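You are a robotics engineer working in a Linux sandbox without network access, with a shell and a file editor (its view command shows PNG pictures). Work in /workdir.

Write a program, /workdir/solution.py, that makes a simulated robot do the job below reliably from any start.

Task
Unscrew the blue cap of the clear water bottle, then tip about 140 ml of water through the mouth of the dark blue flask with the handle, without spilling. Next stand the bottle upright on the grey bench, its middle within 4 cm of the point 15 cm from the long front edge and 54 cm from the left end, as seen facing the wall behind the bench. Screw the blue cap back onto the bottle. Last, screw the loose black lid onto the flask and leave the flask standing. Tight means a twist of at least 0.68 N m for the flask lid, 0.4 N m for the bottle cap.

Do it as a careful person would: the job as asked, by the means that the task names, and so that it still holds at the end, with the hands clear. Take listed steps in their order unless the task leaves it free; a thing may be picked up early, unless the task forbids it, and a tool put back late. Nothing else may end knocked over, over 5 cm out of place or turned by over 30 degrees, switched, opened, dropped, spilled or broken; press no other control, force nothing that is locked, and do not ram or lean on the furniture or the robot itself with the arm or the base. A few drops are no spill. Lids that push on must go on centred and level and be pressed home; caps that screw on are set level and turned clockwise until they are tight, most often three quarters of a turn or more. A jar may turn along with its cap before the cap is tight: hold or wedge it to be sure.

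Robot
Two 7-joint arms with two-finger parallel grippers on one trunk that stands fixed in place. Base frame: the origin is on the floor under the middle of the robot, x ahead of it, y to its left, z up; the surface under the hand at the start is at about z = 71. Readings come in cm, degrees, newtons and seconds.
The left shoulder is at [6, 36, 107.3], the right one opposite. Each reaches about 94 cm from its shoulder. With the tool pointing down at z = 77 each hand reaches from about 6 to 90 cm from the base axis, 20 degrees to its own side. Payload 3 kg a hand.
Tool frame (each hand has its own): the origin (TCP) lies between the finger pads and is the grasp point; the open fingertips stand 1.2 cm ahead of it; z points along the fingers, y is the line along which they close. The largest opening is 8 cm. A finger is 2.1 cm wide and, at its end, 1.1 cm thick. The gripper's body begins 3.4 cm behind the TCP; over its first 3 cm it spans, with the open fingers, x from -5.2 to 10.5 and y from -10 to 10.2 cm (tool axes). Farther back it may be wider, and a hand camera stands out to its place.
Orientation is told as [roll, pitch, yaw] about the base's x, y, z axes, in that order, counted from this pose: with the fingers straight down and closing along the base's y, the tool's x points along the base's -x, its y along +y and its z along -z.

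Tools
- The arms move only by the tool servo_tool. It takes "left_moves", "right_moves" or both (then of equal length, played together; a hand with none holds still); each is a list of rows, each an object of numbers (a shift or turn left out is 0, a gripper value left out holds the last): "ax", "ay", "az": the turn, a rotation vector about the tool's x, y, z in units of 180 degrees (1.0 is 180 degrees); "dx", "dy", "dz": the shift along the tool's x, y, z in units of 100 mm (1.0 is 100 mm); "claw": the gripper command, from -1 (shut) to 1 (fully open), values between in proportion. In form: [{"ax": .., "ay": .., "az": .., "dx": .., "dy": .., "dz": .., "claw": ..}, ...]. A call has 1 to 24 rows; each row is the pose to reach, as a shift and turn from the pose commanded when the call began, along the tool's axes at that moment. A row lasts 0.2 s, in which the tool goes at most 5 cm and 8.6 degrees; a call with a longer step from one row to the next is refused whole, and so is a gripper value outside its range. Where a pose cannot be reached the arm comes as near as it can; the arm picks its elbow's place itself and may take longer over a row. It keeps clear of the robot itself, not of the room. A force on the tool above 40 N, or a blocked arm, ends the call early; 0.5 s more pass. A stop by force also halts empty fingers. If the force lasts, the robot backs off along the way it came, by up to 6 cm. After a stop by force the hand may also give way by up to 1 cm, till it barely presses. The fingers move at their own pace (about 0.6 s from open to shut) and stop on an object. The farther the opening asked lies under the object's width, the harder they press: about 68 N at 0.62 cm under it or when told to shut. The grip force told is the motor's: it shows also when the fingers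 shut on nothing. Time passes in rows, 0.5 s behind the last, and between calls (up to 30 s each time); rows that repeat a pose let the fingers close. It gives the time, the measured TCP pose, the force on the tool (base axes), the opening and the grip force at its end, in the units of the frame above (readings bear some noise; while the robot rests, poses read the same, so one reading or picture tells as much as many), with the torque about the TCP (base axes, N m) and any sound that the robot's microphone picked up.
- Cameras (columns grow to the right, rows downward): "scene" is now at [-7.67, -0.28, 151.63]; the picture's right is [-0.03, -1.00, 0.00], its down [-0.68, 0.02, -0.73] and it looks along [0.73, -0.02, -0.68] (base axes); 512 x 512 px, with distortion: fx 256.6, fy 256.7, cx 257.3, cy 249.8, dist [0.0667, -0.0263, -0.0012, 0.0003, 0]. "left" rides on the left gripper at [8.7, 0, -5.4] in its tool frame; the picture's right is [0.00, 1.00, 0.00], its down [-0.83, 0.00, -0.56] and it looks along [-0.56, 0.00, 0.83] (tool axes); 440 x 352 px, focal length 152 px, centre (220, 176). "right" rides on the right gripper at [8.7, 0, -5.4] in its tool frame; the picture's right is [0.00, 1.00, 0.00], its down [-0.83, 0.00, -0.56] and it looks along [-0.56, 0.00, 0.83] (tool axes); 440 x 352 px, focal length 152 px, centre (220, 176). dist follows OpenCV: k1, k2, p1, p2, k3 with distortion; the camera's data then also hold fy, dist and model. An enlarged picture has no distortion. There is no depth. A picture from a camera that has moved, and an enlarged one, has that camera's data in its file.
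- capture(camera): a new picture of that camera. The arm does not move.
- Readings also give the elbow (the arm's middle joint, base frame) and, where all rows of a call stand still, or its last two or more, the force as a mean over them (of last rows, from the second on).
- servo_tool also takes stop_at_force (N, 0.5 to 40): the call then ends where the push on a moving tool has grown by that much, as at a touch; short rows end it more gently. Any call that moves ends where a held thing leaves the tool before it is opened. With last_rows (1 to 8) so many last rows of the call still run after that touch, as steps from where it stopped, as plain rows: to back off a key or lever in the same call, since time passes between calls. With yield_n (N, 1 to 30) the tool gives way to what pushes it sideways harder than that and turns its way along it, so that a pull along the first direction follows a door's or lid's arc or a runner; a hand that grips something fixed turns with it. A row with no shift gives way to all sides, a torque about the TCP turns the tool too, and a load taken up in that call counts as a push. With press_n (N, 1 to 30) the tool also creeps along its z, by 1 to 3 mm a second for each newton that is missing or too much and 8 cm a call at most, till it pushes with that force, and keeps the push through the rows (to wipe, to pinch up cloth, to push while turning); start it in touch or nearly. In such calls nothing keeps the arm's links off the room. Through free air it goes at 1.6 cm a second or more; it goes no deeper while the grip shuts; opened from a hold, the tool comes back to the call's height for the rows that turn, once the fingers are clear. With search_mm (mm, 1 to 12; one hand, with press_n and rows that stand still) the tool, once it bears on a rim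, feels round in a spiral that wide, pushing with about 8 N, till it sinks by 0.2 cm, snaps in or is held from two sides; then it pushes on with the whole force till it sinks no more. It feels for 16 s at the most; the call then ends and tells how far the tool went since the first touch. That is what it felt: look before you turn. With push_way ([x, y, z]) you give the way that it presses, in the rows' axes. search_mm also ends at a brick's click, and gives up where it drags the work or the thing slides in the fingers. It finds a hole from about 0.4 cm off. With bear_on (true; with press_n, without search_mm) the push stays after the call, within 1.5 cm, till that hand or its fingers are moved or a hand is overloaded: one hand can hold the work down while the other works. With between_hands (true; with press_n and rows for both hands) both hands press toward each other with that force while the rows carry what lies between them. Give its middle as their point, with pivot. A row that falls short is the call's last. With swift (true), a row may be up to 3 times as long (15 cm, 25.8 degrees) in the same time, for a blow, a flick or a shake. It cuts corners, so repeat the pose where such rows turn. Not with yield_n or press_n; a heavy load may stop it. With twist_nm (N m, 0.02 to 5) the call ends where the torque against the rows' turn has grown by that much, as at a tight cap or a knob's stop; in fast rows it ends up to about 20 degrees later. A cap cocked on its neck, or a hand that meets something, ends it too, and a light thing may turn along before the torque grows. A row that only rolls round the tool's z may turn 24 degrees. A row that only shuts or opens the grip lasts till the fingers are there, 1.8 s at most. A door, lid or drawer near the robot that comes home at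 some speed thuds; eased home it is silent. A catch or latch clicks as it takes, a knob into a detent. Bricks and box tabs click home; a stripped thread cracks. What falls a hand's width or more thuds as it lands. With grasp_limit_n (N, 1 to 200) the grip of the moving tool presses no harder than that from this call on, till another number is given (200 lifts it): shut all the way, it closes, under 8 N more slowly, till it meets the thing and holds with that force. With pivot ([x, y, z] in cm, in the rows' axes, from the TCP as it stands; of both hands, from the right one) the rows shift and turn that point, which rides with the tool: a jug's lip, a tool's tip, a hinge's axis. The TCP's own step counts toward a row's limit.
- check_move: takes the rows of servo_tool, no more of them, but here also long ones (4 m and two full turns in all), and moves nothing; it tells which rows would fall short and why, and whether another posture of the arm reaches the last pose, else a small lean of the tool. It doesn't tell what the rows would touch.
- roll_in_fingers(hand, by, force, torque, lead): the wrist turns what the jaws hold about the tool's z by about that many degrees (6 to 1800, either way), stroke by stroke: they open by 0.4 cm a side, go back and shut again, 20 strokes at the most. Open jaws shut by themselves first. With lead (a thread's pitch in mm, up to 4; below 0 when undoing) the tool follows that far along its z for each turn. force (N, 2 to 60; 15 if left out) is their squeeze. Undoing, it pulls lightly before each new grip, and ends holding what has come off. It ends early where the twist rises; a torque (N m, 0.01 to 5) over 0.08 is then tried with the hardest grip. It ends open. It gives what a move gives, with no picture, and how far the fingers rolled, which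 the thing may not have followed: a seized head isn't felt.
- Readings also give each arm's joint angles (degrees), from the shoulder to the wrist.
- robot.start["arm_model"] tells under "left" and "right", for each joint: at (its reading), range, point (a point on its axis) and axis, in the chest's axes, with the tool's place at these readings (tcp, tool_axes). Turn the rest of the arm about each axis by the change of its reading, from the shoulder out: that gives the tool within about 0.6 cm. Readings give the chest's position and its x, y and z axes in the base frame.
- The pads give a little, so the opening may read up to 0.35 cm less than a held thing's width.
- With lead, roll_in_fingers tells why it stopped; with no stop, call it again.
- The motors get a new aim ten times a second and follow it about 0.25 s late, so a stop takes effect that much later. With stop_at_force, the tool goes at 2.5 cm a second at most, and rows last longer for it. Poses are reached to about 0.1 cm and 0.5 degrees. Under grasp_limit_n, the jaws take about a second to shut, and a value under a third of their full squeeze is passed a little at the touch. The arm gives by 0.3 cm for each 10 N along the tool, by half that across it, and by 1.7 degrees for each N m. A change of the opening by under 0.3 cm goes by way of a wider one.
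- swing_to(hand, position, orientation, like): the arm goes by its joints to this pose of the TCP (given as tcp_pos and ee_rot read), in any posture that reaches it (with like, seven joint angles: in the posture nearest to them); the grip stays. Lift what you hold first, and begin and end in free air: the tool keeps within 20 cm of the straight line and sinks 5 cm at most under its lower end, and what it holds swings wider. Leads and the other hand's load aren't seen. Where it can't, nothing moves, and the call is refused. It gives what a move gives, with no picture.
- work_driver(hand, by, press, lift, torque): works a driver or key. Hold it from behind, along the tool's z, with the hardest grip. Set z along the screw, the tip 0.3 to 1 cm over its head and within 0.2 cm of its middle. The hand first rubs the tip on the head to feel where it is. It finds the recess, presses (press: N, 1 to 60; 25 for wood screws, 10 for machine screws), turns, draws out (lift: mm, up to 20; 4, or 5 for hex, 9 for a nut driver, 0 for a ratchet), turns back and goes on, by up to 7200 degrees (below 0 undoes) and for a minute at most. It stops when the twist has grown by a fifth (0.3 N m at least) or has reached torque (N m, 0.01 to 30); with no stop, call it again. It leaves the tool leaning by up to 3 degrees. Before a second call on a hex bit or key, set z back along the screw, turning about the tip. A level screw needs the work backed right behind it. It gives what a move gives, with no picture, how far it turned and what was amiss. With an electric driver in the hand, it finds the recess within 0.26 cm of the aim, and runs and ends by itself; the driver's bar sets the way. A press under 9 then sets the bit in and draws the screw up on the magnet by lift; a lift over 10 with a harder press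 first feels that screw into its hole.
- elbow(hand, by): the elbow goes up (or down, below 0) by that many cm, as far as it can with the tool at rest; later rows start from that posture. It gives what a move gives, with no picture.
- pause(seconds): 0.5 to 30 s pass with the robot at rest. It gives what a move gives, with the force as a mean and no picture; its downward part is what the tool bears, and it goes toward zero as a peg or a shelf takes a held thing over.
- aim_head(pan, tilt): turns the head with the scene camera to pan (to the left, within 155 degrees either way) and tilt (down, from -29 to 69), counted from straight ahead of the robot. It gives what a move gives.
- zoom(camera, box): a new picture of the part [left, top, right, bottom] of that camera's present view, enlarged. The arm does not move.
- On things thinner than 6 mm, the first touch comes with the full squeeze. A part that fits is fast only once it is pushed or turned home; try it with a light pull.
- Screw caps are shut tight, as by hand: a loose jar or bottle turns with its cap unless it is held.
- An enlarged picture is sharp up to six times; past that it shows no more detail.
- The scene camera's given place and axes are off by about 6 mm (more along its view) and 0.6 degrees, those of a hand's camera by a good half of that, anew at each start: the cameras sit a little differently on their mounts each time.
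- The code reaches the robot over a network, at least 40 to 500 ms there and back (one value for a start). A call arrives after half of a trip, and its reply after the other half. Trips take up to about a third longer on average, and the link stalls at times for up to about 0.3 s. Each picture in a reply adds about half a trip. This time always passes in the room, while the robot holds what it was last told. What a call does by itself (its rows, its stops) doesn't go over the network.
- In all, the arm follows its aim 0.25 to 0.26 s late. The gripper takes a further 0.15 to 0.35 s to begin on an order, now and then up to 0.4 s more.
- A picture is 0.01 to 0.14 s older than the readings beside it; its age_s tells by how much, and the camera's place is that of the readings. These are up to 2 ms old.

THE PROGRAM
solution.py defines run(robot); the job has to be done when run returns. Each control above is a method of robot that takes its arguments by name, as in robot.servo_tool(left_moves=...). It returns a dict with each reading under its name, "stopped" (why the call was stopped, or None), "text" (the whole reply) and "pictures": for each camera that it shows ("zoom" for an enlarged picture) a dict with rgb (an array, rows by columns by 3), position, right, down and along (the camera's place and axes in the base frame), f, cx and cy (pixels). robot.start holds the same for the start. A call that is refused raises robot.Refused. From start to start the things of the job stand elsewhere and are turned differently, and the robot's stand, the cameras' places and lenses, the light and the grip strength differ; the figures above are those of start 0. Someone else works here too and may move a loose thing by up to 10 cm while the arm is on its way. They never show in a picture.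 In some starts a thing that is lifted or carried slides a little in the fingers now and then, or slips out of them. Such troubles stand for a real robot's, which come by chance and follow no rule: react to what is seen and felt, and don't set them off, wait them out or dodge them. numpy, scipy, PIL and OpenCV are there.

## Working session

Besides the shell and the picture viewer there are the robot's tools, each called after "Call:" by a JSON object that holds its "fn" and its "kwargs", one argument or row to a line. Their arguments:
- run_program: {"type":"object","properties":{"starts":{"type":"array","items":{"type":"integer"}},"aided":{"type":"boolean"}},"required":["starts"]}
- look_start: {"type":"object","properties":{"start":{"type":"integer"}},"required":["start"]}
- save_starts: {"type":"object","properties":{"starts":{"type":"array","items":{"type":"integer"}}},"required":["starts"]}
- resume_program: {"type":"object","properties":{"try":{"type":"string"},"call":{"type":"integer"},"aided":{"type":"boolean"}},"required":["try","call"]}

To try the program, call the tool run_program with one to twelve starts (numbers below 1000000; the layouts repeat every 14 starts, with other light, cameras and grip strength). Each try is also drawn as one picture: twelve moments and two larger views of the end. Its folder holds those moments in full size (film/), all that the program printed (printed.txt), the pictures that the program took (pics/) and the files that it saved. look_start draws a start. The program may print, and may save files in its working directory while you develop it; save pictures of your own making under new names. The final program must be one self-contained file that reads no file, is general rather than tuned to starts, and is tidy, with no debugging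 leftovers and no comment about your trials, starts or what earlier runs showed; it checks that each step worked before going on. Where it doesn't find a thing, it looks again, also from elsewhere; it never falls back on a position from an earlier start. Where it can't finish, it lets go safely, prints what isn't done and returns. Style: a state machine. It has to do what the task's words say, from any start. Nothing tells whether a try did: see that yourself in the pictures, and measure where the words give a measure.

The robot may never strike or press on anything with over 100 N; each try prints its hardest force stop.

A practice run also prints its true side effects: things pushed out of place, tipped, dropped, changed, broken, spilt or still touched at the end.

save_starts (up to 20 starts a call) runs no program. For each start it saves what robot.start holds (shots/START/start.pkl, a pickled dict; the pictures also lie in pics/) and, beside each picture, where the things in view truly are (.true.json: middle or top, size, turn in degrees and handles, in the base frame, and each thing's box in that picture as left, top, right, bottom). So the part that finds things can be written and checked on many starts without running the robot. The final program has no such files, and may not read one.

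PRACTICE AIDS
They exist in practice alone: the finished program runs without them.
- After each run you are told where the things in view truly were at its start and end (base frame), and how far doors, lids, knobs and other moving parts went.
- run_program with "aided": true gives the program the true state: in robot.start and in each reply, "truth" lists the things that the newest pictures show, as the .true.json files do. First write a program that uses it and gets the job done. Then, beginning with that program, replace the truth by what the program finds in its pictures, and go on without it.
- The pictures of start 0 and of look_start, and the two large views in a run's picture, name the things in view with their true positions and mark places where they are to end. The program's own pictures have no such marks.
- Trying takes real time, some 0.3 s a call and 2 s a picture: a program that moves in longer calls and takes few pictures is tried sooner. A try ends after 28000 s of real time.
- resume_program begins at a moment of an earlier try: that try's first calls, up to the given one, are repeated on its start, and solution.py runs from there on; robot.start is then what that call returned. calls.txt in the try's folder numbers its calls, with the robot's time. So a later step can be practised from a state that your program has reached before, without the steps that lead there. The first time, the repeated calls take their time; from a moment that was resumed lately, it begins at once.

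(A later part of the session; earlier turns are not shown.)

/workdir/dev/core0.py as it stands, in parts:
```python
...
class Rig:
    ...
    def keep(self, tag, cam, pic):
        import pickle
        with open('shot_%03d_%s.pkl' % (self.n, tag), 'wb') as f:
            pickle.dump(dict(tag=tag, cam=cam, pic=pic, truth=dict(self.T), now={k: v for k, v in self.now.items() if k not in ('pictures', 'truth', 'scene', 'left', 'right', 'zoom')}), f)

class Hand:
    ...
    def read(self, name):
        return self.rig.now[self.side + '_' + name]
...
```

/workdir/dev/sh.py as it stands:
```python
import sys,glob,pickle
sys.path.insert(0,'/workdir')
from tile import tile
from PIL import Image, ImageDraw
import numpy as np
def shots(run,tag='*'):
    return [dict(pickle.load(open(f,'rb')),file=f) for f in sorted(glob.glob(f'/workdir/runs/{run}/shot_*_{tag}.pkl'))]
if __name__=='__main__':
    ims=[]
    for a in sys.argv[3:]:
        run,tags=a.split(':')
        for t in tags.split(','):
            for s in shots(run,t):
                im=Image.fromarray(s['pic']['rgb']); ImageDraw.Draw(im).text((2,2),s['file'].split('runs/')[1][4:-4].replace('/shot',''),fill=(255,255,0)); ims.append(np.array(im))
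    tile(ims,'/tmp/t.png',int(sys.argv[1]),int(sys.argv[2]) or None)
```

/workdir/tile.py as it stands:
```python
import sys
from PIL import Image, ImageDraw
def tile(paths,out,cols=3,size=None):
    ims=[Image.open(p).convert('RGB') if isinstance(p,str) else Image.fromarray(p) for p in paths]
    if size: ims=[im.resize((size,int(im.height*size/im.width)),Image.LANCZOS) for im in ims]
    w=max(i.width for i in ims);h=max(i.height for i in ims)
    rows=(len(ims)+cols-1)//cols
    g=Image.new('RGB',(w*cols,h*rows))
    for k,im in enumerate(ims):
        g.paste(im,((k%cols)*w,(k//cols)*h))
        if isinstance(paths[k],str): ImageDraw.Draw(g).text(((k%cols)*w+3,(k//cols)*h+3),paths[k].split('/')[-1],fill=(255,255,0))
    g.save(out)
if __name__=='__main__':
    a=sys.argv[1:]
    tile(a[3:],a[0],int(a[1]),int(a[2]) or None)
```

View /tmp/t.png

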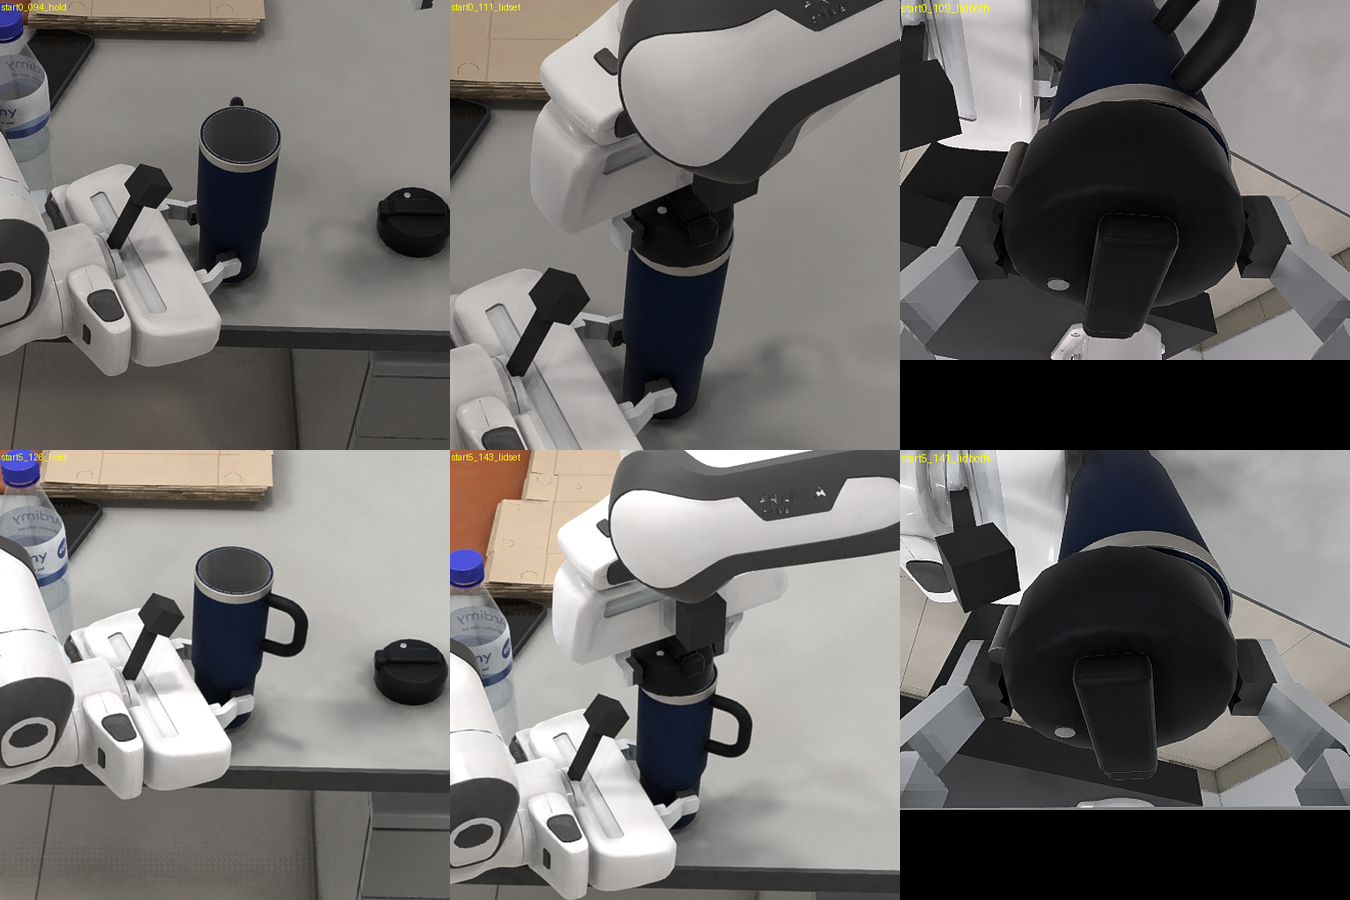

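```bash
cd /workdir/dev; python3 sh.py 5 320 008_start5:calib,handle,lidfar,lidmid,lidnear,rimheld,capfar,capnear,capgrip,ringfar,both,capset,bottlepre 008_start4:capfar,capnear,ringfar,both,lidheld
```

```text
(no output)
```

View /tmp/t.png

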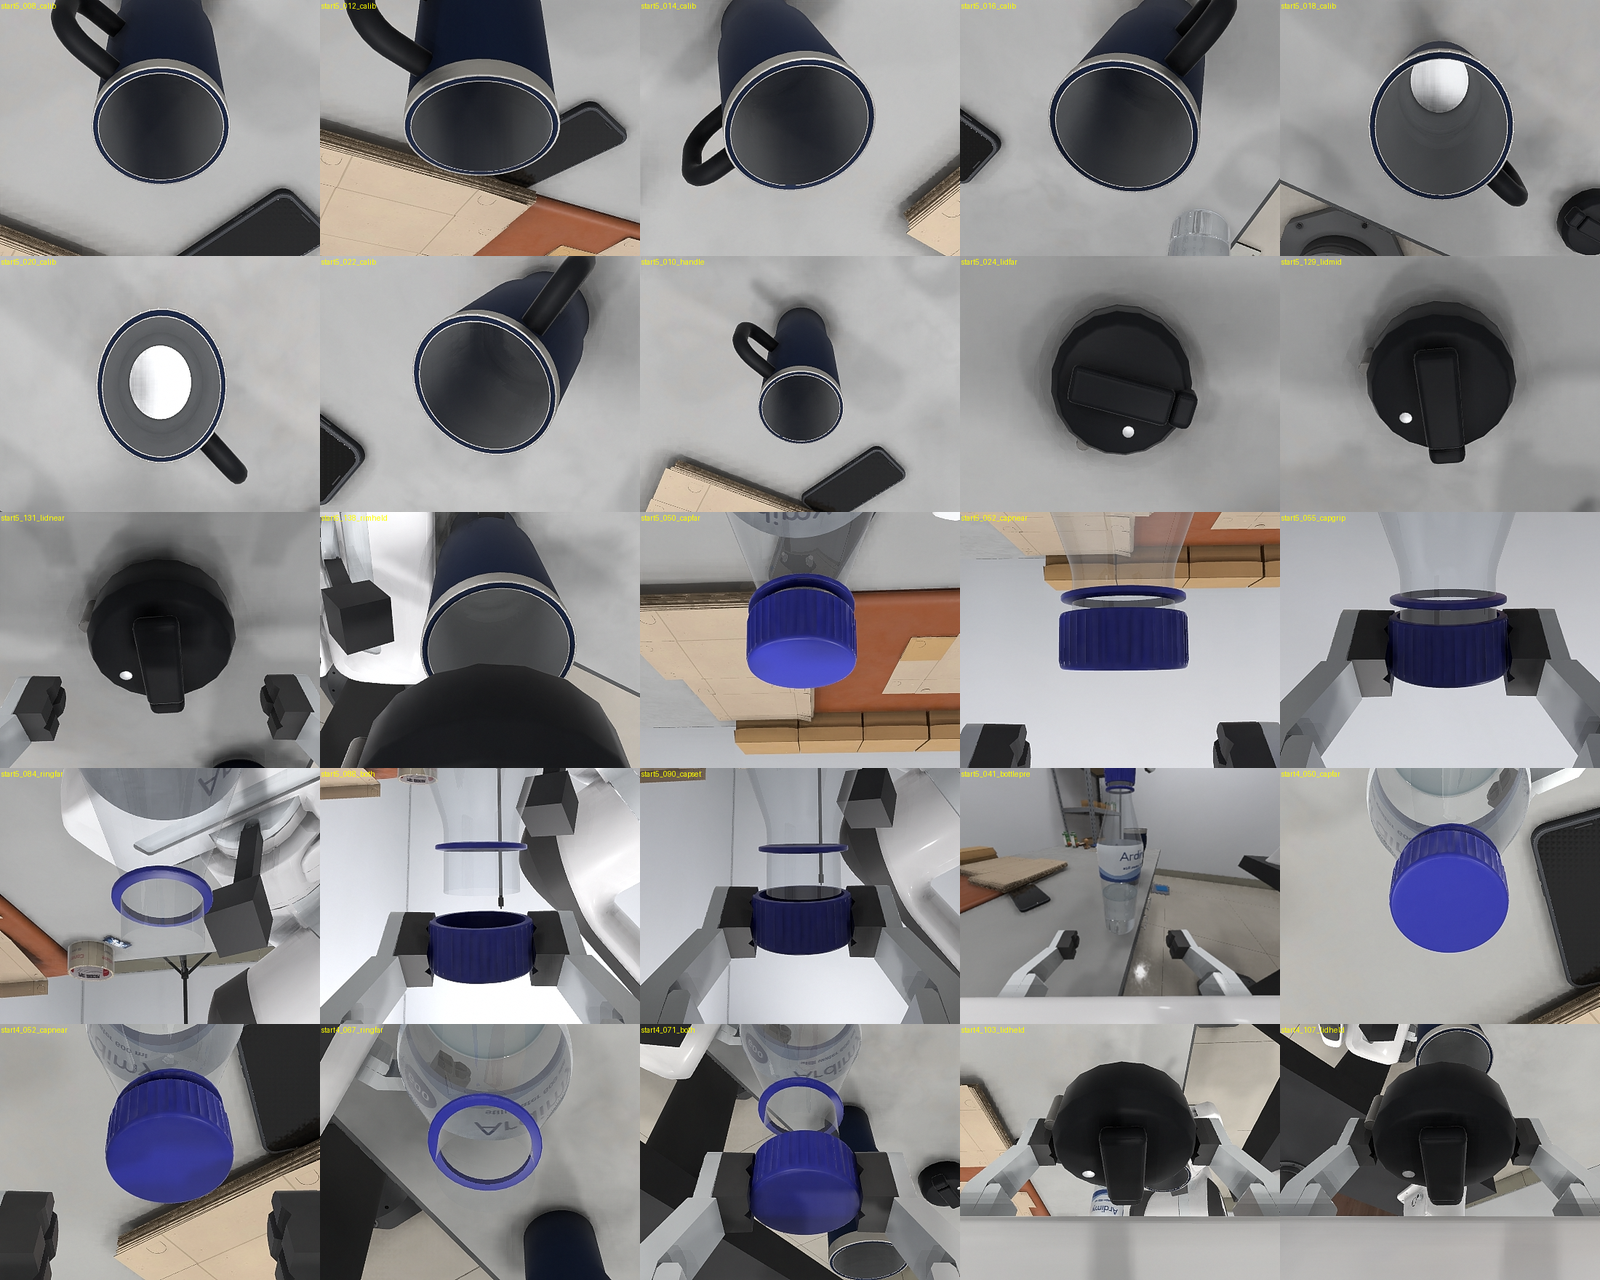

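```bash
cd /workdir/dev; cat > p0_head.py <<'E'
"""Open a water bottle, pour from it into a flask, and close both again.

The left hand holds the bottle and the flask from the side. The right hand works the cap and the
lid from above, and its camera does the fine measuring. Lengths are in cm, angles in degrees.
"""
from collections import namedtuple

import cv2
import numpy as np
from scipy.optimize import least_squares
from scipy.spatial.transform import Rotation

UP = np.array([0.0, 0.0, 1.0])
DOWN = np.diag([-1.0, 1.0, -1.0])       # tool axes with the fingers straight down
SHOULDER = np.array([6.0, -36.0, 107.3])  # of the right arm


# ---------------------------------------------------------------- geometry

def unit(v):
    v = np.asarray(v, float)
    return v / np.linalg.norm(v, axis=-1, keepdims=True)


def rot(axis, degrees):
    return Rotation.from_rotvec(unit(axis) * np.radians(degrees)).as_matrix()


def heading(degrees):
    a = np.radians(degrees)
    return np.stack([np.cos(a), np.sin(a), np.zeros_like(a)], axis=-1)


def bearing(v):
    return float(np.degrees(np.arctan2(v[1], v[0])))


def wrap(degrees, middle=0.0):
    return (degrees - middle + 180.0) % 360.0 - 180.0 + middle


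def apart(a, b):
    """Distance of two points as seen from above."""
    return float(np.linalg.norm((np.asarray(a) - b)[:2]))


def at_height(p, z):
    return np.array([p[0], p[1], z])


def angle_between(a, b):
    return float(np.degrees(np.arccos(np.clip(unit(a) @ unit(b), -1.0, 1.0))))

E
cat > p1_vision.py <<'E'

# ---------------------------------------------------------------- seeing

# A round thing: its outline is that of these circles (radius, height over its reference point).
Shape = namedtuple('Shape', 'circles feature')
RIM = Shape(((3.22, 0.0),), 'dark')                                  # from the middle of the mouth
LID = Shape(((3.47, 0.0), (3.47, 1.9), (3.1, 2.4)), 'dark')          # from the middle of its foot
CAP = Shape(((1.63, -1.42), (1.63, -0.12), (1.52, 0.0)), 'blue')     # from the middle of its top
CAPPED = Shape(((1.62, -2.1),) + CAP.circles, 'blue')                # the cap with the ring below
RING = Shape(((1.62, -0.07), (1.62, 0.07)), 'blue')                  # the ring on the open neck


class View:
    """An undistorted picture with its camera, corrected by the known error of the mount."""

    def __init__(self, picture, mount=np.zeros(6)):
        self.given = (np.array(picture['position']),
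                      np.column_stack([picture['right'], picture['down'], picture['along']]))
        self.position, self.axes = self.mounted(mount)
        self.f, self.centre = picture['f'], np.array([picture['cx'], picture['cy']]) - 0.5
        rgb = cv2.GaussianBlur(picture['rgb'].astype(np.float32), (0, 0), 0.8)
        r, g, b = np.moveaxis(rgb, 2, 0)
        self.size = np.array(r.shape[::-1])
        self.features = {'dark': -np.log((r + g + b) / 3 + 25) / 0.45,
                         'blue': (b - np.maximum(r, g) - 0.5 * np.abs(g - r)) / (b + 25) / 0.22}

    def mounted(self, mount):
        position, axes = self.given
        return position + axes @ mount[:3], axes @ Rotation.from_rotvec(mount[3:]).as_matrix()

    def project(self, points):
        d = (points - self.position) @ self.axes
        return self.centre + self.f * d[..., :2] / np.maximum(d[..., 2:], 1e-3)

    def shows(self, pixels):
        return ((pixels >= 1) & (pixels <= self.size - 2)).all(axis=-1)

    def sample(self, feature, pixels):
        """The feature at these pixels; a step of 1 is a plain edge."""
        flat = np.clip(pixels, -9, 9999).reshape(-1, pixels.shape[-2], 2).astype(np.float32)
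        parts = [cv2.remap(self.features[feature], flat[i:i + 30000], None, cv2.INTER_LINEAR,
                           borderMode=cv2.BORDER_REPLICATE) for i in range(0, len(flat), 30000)]
        return np.concatenate(parts).reshape(pixels.shape[:-1])

    def contrast(self, feature, inside, outside):
        """How much more of the feature the inside points show than their partners: -1 to 1."""
        a, b = self.project(inside), self.project(outside)
        step = np.clip(self.sample(feature, a) - self.sample(feature, b), -1.0, 1.0)
        return np.where(self.shows(a) & self.shows(b), step, 0.0)


def search(view, shape, middle, reach, step):
    """The best match of an upright shape on a level grid round middle: (place, score)."""
    gx, gy = (np.arange(-r, r + step / 2, step) for r in np.broadcast_to(reach, 2))
    places = middle + np.stack(np.broadcast_arrays(gx[:, None], gy, 0.0), axis=-1).reshape(-1, 3)
    places = places[view.shows(view.project(places))]
    if not len(places):
        return middle, 0.0
    away = unit((places - view.position) * [1, 1, 0] + 1e-9)[:, None]
    angles = np.radians(np.arange(7.5, 360, 15))[:, None]
    outward = np.cos(angles) * away + np.sin(angles) * np.cross(UP, away)
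    radius = max(r for r, _ in shape.circles)
    heights = [h for _, h in shape.circles]
    foot = places[:, None] + np.where(np.cos(angles) > 0, max(heights), min(heights)) * UP
    inner = radius - (0.12 if shape is RING else 0.6)
    score = view.contrast(shape.feature, foot + inner * outward, foot + (radius + 0.45) * outward).mean(axis=1)
    if shape is RIM:
        wall = places[:, None] - 2.0 * away - np.array([[5.0], [8.0], [11.0], [14.0]]) * UP
        pixels, around = view.project(wall), view.project(foot + 5.0 * outward)
        light = np.percentile(view.sample('dark', around), 25, axis=1)[:, None]
        score = score - 0.15 * ((view.sample('dark', pixels) - light < 1.0) & view.shows(pixels)).sum(axis=1)
    best = int(np.argmax(score))
    return places[best], float(score[best])


def shape_points(shape, place, axis):
    side = unit(np.cross(axis, [0.6, 0.8, 0.01]))
    ring = heading(np.arange(0.0, 360.0, 4.0)) @ np.array([side, np.cross(axis, side), axis])
    return np.concatenate([place + r * ring + h * axis for r, h in shape.circles])


def outline(pixels, count=120):
    """Evenly spread points on the convex outline of these pixels, and their outward normals."""
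    hull = cv2.convexHull(pixels.astype(np.float32))[:, 0].astype(float)
    edges = np.roll(hull, -1, axis=0) - hull
    lengths = np.linalg.norm(edges, axis=1)
    ends = np.cumsum(lengths)
    marks = (np.arange(count) + 0.5) * ends[-1] / count
    k = np.searchsorted(ends, marks)
    points = hull[k] + edges[k] * (1 - (ends[k] - marks) / lengths[k])[:, None]
    normals = unit(edges[k][:, ::-1] * [1, -1])
    return points, normals * np.sign(((points - hull.mean(axis=0)) * normals).sum())


Fit = namedtuple('Fit', 'place axis share')


def fit(view, shape, place, axis=UP, hinge=None, slack=0.5, depth_slack=0.5, keep=None):
    """Fits the shape's outline to the picture's edges, within about slack of the given place.

    With a hinge, the axis may also turn about that line. keep picks the outline's normals to be
    used. The share tells how much of the outline lies on an edge in the end.
    """
    ray = unit(place - view.position)
    scale = view.f / ((place - view.position) @ view.axes[:, 2])

    def pose(x):
        return place + x[:3], axis if hinge is None else rot(hinge, 20 * x[3]) @ axis

    def misses(x, normals, reached):
        return (normals @ view.project(shape_points(shape, *pose(x))).T).max(axis=1) - reached

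    def cost(x, normals, reached, give):
        miss = misses(x, normals, reached) / give
        return np.r_[miss / np.sqrt(1 + miss ** 2), x[:3] @ ray / depth_slack, x[:3] / 2, x[3]]

    x = np.zeros(4)
    for width in (slack, 0.6 * slack, 0.15, 0.08):
        points, normals = outline(view.project(shape_points(shape, *pose(x))))
        used = view.shows(points) & (True if keep is None else keep(normals))
        points, normals = points[used], normals[used]
        if len(points) < 30:
            return Fit(place, axis, 0.0)
        span = max(width * scale, 2.5)
        offsets = np.arange(-span - 1.5, span + 1.6, 0.25)
        profile = view.sample(shape.feature, points[:, None] + offsets[:, None] * normals[:, None])
        drop = profile[:, :-12] - profile[:, 12:]
        best = np.argmax(drop * (1 - 0.4 * (offsets[6:-6] / span) ** 2), axis=1)
        strong = drop[np.arange(len(best)), best] > 0.3
        if strong.sum() < 20:
            return Fit(place, axis, 0.0)
        normals = normals[strong]
        reached = (points[strong] * normals).sum(axis=1) + offsets[6:-6][best[strong]]
        x = least_squares(cost, x, args=(normals, reached, max(span / 4, 0.8)), x_scale=0.1, max_nfev=12).x
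    on_edge = np.abs(misses(x, normals, reached)) < max(0.06 * scale, 1.0)
    return Fit(*pose(x), on_edge.sum() / len(points))


def find(view, shape, middle, reach, axis=UP):
    """Searches for the shape and fits it: its place, or None if it isn't seen there."""
    place, score = search(view, shape, middle, reach, 0.15 if shape is RING else 0.3 if np.max(reach) < 15 else 0.5)
    found = fit(view, shape, place, axis)
    return found, score


def mount_error(views, places):
    """The camera's error on its mount, and the true place, from sightings of one still thing."""
    seen = [(p - v.position) @ v.axes for v, p in zip(views, places)]

    def misses(x):
        out = []
        for view, s in zip(views, seen):
            position, axes = view.mounted(x[:6])
            miss, ray = (x[6:9] - position) @ axes - s * (1 + x[9]), unit(s)
            out.append(np.r_[(miss - (miss @ ray) * ray) / 0.015, miss @ ray / 0.08])
        return np.concatenate(out)

    spread = np.array([0.3, 0.3, 0.3, 0.006, 0.006, 0.006])
    x = least_squares(lambda x: np.r_[misses(x), x[:6] / spread, x[9] / 0.005],
                      np.r_[np.zeros(6), np.mean(places, axis=0), 0.0], x_scale='jac').x
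    return x[:6], x[6:9], float(np.abs(misses(x)).max()), x[9]
E
cat > t1.py <<'E'
import time,sys
exec(open('p0_head.py').read()+open('p1_vision.py').read())
from sh import shots
np.set_printoptions(precision=2,suppress=True,linewidth=170)
def faxis(T):
    t=T['flask']; c=np.array(t['centre'])-2.1*heading(t['yaw']); c[2]+=8.5; return c
M={}
for run in ('008_start0','008_start4','008_start5'):
    V=[];P=[]
    for s in shots(run,'calib'):
        v=View(s['pic']); F=faxis(s['truth']); t=time.time()
        f,sc=find(v,RIM,F+[1,-1,0],3); V.append(v);P.append(f.place)
        print(run,f.place-F,round(f.share,2),round(sc,2),round(time.time()-t,2))
    for sub in ([0,1,2,3,4,5,6],[0,1,3,4],[1,2,3,4],[0,1,4]):
        m,p,w,k=mount_error([V[i] for i in sub],[P[i] for i in sub]); print('  mount',m[:3],np.degrees(m[3:]),'err',p-F,round(w,1),round(k,4))
        M.setdefault(run,m)
import pickle; pickle.dump(M,open('/tmp/M.pkl','wb'))
E
python3 t1.py
```

```text
008_start0 [-0.04 -0.04  1.07] 1.0 0.89 0.09
008_start0 [-0.15 -0.19  0.72] 1.0 1.0 0.09
008_start0 [-0.06  0.12  0.7 ] 1.0 0.75 0.09
008_start0 [0.1  0.53 0.06] 0.7 0.95 0.15
008_start0 [0.08 0.17 0.67] 1.0 0.43 0.08
008_start0 [-0.12  0.12  0.92] 1.0 0.84 0.09
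008_start0 [-0.05  0.77 -0.12] 0.69 0.8 0.14
  mount [ 0.24 -0.19  0.35] [ 0.52 -0.54  0.75] err [ 0.15  0.12 -0.09] 10.6 0.0082
  mount [ 0.18 -0.59  0.47] [-0.17 -0.25 -0.55] err [ 0.18  0.19 -0.32] 7.9 0.016
  mount [ 0.07 -0.35  0.44] [-0.09  0.11 -0.2 ] err [0.11 0.16 0.01] 7.4 0.0001
  mount [0.1  0.02 0.42] [ 0.65 -0.15  0.01] err [0.06 0.07 0.22] 1.6 0.0081
008_start4 [-0.35  0.2   0.13] 1.0 0.91 0.09
008_start4 [-0.13  0.32 -0.1 ] 1.0 0.7 0.09
008_start4 [ 0.07  0.23 -0.09] 1.0 0.92 0.08
008_start4 [-0.23 -0.05 -0.15] 1.0 0.79 0.08
008_start4 [ 0.06 -0.07 -0.13] 1.0 0.66 0.08
008_start4 [-0.04 -0.13  0.16] 1.0 0.65 0.09
008_start4 [-0.39 -0.12  0.13] 1.0 0.64 0.08
  mount [-0.12  0.21 -0.5 ] [ 0.09 -0.3   0.28] err [-0.04  0.09  0.14] 1.2 0.0161
  mount [-0.11  0.21 -0.32] [ 0.07 -0.26 -0.14] err [-0.07  0.09  0.2 ] 1.9 0.0058
  mount [-0.13  0.17 -0.24] [-0.   -0.2  -0.19] err [-0.08  0.08  0.19] 0.5 -0.0009
  mount [-0.13  0.2  -0.28] [ 0.06 -0.24 -0.01] err [-0.07  0.08  0.19] 1.7 0.0051
008_start5 [-0.13 -0.16  0.38] 1.0 0.99 0.11
008_start5 [-0.09 -0.14  0.2 ] 1.0 0.75 0.11
008_start5 [-0.09 -0.16  0.24] 1.0 0.96 0.09
008_start5 [-0.15 -0.12  0.22] 1.0 0.98 0.08
008_start5 [-0.15 -0.17  0.22] 1.0 0.42 0.09
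008_start5 [-0.23 -0.16  0.49] 1.0 0.61 0.1
008_start5 [-0.24 -0.16  0.51] 1.0 0.95 0.1
  mount [-0.02 -0.07 -0.09] [ 0.1  -0.02  0.28] err [-0.07 -0.14  0.04] 1.3 0.013
  mount [-0.02 -0.03  0.02] [0.18 0.03 0.13] err [-0.11 -0.15  0.11] 1.2 0.0043
  mount [ 0.01 -0.09  0.06] [-0.01 -0.11  0.19] err [-0.11 -0.16  0.12] 0.6 0.0001
  mount [-0.01 -0.    0.01] [ 0.21  0.01 -0.  ] err [-0.11 -0.15  0.13] 1.0 0.0041
```

```bash
cd /workdir; ls; ls dev runs; cat dev/p0_head.py; cat dev/p1_vision.py
```

```text
dev
pics
runs
shots
solution.py
start0
tile.py
dev:
core0.py
e1.py
e2.py
e3.py
e4.py
k1.py
k2.py
kin.py
mock0.py
p0_head.py
p1_vision.py
sh.py
t1.py
xcore.py

runs:
002_start4
003_start6
004_start6
005_start6
006_start6
007_start6
008_start0
008_start4
008_start5
"""Open a water bottle, pour from it into a flask, and close both again.

The left hand holds the bottle and the flask from the side. The right hand works the cap and the
lid from above, and its camera does the fine measuring. Lengths are in cm, angles in degrees.
"""
from collections import namedtuple

import cv2
import numpy as np
from scipy.optimize import least_squares
from scipy.spatial.transform import Rotation

UP = np.array([0.0, 0.0, 1.0])
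DOWN = np.diag([-1.0, 1.0, -1.0])       # tool axes with the fingers straight down
SHOULDER = np.array([6.0, -36.0, 107.3])  # of the right arm


# ---------------------------------------------------------------- geometry

def unit(v):
    v = np.asarray(v, float)
    return v / np.linalg.norm(v, axis=-1, keepdims=True)


def rot(axis, degrees):
    return Rotation.from_rotvec(unit(axis) * np.radians(degrees)).as_matrix()


def heading(degrees):
    a = np.radians(degrees)
    return np.stack([np.cos(a), np.sin(a), np.zeros_like(a)], axis=-1)


def bearing(v):
    return float(np.degrees(np.arctan2(v[1], v[0])))


def wrap(degrees, middle=0.0):
    return (degrees - middle + 180.0) % 360.0 - 180.0 + middle


def apart(a, b):
    """Distance of two points as seen from above."""
    return float(np.linalg.norm((np.asarray(a) - b)[:2]))


def at_height(p, z):
    return np.array([p[0], p[1], z])


def angle_between(a, b):
    return float(np.degrees(np.arccos(np.clip(unit(a) @ unit(b), -1.0, 1.0))))


# ---------------------------------------------------------------- seeing

# A round thing: its outline is that of these circles (radius, height over its reference point).
Shape = namedtuple('Shape', 'circles feature')
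RIM = Shape(((3.22, 0.0),), 'dark')                                  # from the middle of the mouth
LID = Shape(((3.47, 0.0), (3.47, 1.9), (3.1, 2.4)), 'dark')          # from the middle of its foot
CAP = Shape(((1.63, -1.42), (1.63, -0.12), (1.52, 0.0)), 'blue')     # from the middle of its top
CAPPED = Shape(((1.62, -2.1),) + CAP.circles, 'blue')                # the cap with the ring below
RING = Shape(((1.62, -0.07), (1.62, 0.07)), 'blue')                  # the ring on the open neck


class View:
    """An undistorted picture with its camera, corrected by the known error of the mount."""

    def __init__(self, picture, mount=np.zeros(6)):
        self.given = (np.array(picture['position']),
                      np.column_stack([picture['right'], picture['down'], picture['along']]))
        self.position, self.axes = self.mounted(mount)
        self.f, self.centre = picture['f'], np.array([picture['cx'], picture['cy']]) - 0.5
        rgb = cv2.GaussianBlur(picture['rgb'].astype(np.float32), (0, 0), 0.8)
        r, g, b = np.moveaxis(rgb, 2, 0)
        self.size = np.array(r.shape[::-1])
        self.features = {'dark': -np.log((r + g + b) / 3 + 25) / 0.45,
                         'blue': (b - np.maximum(r, g) - 0.5 * np.abs(g - r)) / (b + 25) / 0.22}

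    def mounted(self, mount):
        position, axes = self.given
        return position + axes @ mount[:3], axes @ Rotation.from_rotvec(mount[3:]).as_matrix()

    def project(self, points):
        d = (points - self.position) @ self.axes
        return self.centre + self.f * d[..., :2] / np.maximum(d[..., 2:], 1e-3)

    def shows(self, pixels):
        return ((pixels >= 1) & (pixels <= self.size - 2)).all(axis=-1)

    def sample(self, feature, pixels):
        """The feature at these pixels; a step of 1 is a plain edge."""
        flat = np.clip(pixels, -9, 9999).reshape(-1, pixels.shape[-2], 2).astype(np.float32)
        parts = [cv2.remap(self.features[feature], flat[i:i + 30000], None, cv2.INTER_LINEAR,
                           borderMode=cv2.BORDER_REPLICATE) for i in range(0, len(flat), 30000)]
        return np.concatenate(parts).reshape(pixels.shape[:-1])

    def contrast(self, feature, inside, outside):
        """How much more of the feature the inside points show than their partners: -1 to 1."""
        a, b = self.project(inside), self.project(outside)
        step = np.clip(self.sample(feature, a) - self.sample(feature, b), -1.0, 1.0)
        return np.where(self.shows(a) & self.shows(b), step, 0.0)


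def search(view, shape, middle, reach, step):
    """The best match of an upright shape on a level grid round middle: (place, score)."""
    gx, gy = (np.arange(-r, r + step / 2, step) for r in np.broadcast_to(reach, 2))
    places = middle + np.stack(np.broadcast_arrays(gx[:, None], gy, 0.0), axis=-1).reshape(-1, 3)
    places = places[view.shows(view.project(places))]
    if not len(places):
        return middle, 0.0
    away = unit((places - view.position) * [1, 1, 0] + 1e-9)[:, None]
    angles = np.radians(np.arange(7.5, 360, 15))[:, None]
    outward = np.cos(angles) * away + np.sin(angles) * np.cross(UP, away)
    radius = max(r for r, _ in shape.circles)
    heights = [h for _, h in shape.circles]
    foot = places[:, None] + np.where(np.cos(angles) > 0, max(heights), min(heights)) * UP
    inner = radius - (0.12 if shape is RING else 0.6)
    score = view.contrast(shape.feature, foot + inner * outward, foot + (radius + 0.45) * outward).mean(axis=1)
    if shape is RIM:
        wall = places[:, None] - 2.0 * away - np.array([[5.0], [8.0], [11.0], [14.0]]) * UP
        pixels, around = view.project(wall), view.project(foot + 5.0 * outward)
        light = np.percentile(view.sample('dark', around), 25, axis=1)[:, None]
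        score = score - 0.15 * ((view.sample('dark', pixels) - light < 1.0) & view.shows(pixels)).sum(axis=1)
    best = int(np.argmax(score))
    return places[best], float(score[best])


def shape_points(shape, place, axis):
    side = unit(np.cross(axis, [0.6, 0.8, 0.01]))
    ring = heading(np.arange(0.0, 360.0, 4.0)) @ np.array([side, np.cross(axis, side), axis])
    return np.concatenate([place + r * ring + h * axis for r, h in shape.circles])


def outline(pixels, count=120):
    """Evenly spread points on the convex outline of these pixels, and their outward normals."""
    hull = cv2.convexHull(pixels.astype(np.float32))[:, 0].astype(float)
    edges = np.roll(hull, -1, axis=0) - hull
    lengths = np.linalg.norm(edges, axis=1)
    ends = np.cumsum(lengths)
    marks = (np.arange(count) + 0.5) * ends[-1] / count
    k = np.searchsorted(ends, marks)
    points = hull[k] + edges[k] * (1 - (ends[k] - marks) / lengths[k])[:, None]
    normals = unit(edges[k][:, ::-1] * [1, -1])
    return points, normals * np.sign(((points - hull.mean(axis=0)) * normals).sum())


Fit = namedtuple('Fit', 'place axis share')


def fit(view, shape, place, axis=UP, hinge=None, slack=0.5, depth_slack=0.5, keep=None):
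    """Fits the shape's outline to the picture's edges, within about slack of the given place.

    With a hinge, the axis may also turn about that line. keep picks the outline's normals to be
    used. The share tells how much of the outline lies on an edge in the end.
    """
    ray = unit(place - view.position)
    scale = view.f / ((place - view.position) @ view.axes[:, 2])

    def pose(x):
        return place + x[:3], axis if hinge is None else rot(hinge, 20 * x[3]) @ axis

    def misses(x, normals, reached):
        return (normals @ view.project(shape_points(shape, *pose(x))).T).max(axis=1) - reached

    def cost(x, normals, reached, give):
        miss = misses(x, normals, reached) / give
        return np.r_[miss / np.sqrt(1 + miss ** 2), x[:3] @ ray / depth_slack, x[:3] / 2, x[3]]

    x = np.zeros(4)
    for width in (slack, 0.6 * slack, 0.15, 0.08):
        points, normals = outline(view.project(shape_points(shape, *pose(x))))
        used = view.shows(points) & (True if keep is None else keep(normals))
        points, normals = points[used], normals[used]
        if len(points) < 30:
            return Fit(place, axis, 0.0)
        span = max(width * scale, 2.5)
        offsets = np.arange(-span - 1.5, span + 1.6, 0.25)
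        profile = view.sample(shape.feature, points[:, None] + offsets[:, None] * normals[:, None])
        drop = profile[:, :-12] - profile[:, 12:]
        best = np.argmax(drop * (1 - 0.4 * (offsets[6:-6] / span) ** 2), axis=1)
        strong = drop[np.arange(len(best)), best] > 0.3
        if strong.sum() < 20:
            return Fit(place, axis, 0.0)
        normals = normals[strong]
        reached = (points[strong] * normals).sum(axis=1) + offsets[6:-6][best[strong]]
        x = least_squares(cost, x, args=(normals, reached, max(span / 4, 0.8)), x_scale=0.1, max_nfev=12).x
    on_edge = np.abs(misses(x, normals, reached)) < max(0.06 * scale, 1.0)
    return Fit(*pose(x), on_edge.sum() / len(points))


def find(view, shape, middle, reach, axis=UP):
    """Searches for the shape and fits it: its place, or None if it isn't seen there."""
    place, score = search(view, shape, middle, reach, 0.15 if shape is RING else 0.3 if np.max(reach) < 15 else 0.5)
    found = fit(view, shape, place, axis)
    return found, score


def mount_error(views, places):
    """The camera's error on its mount, and the true place, from sightings of one still thing."""
    seen = [(p - v.position) @ v.axes for v, p in zip(views, places)]

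    def misses(x):
        out = []
        for view, s in zip(views, seen):
            position, axes = view.mounted(x[:6])
            miss, ray = (x[6:9] - position) @ axes - s * (1 + x[9]), unit(s)
            out.append(np.r_[(miss - (miss @ ray) * ray) / 0.015, miss @ ray / 0.08])
        return np.concatenate(out)

    spread = np.array([0.3, 0.3, 0.3, 0.006, 0.006, 0.006])
    x = least_squares(lambda x: np.r_[misses(x), x[:6] / spread, x[9] / 0.005],
                      np.r_[np.zeros(6), np.mean(places, axis=0), 0.0], x_scale='jac').x
    return x[:6], x[6:9], float(np.abs(misses(x)).max()), x[9]
```

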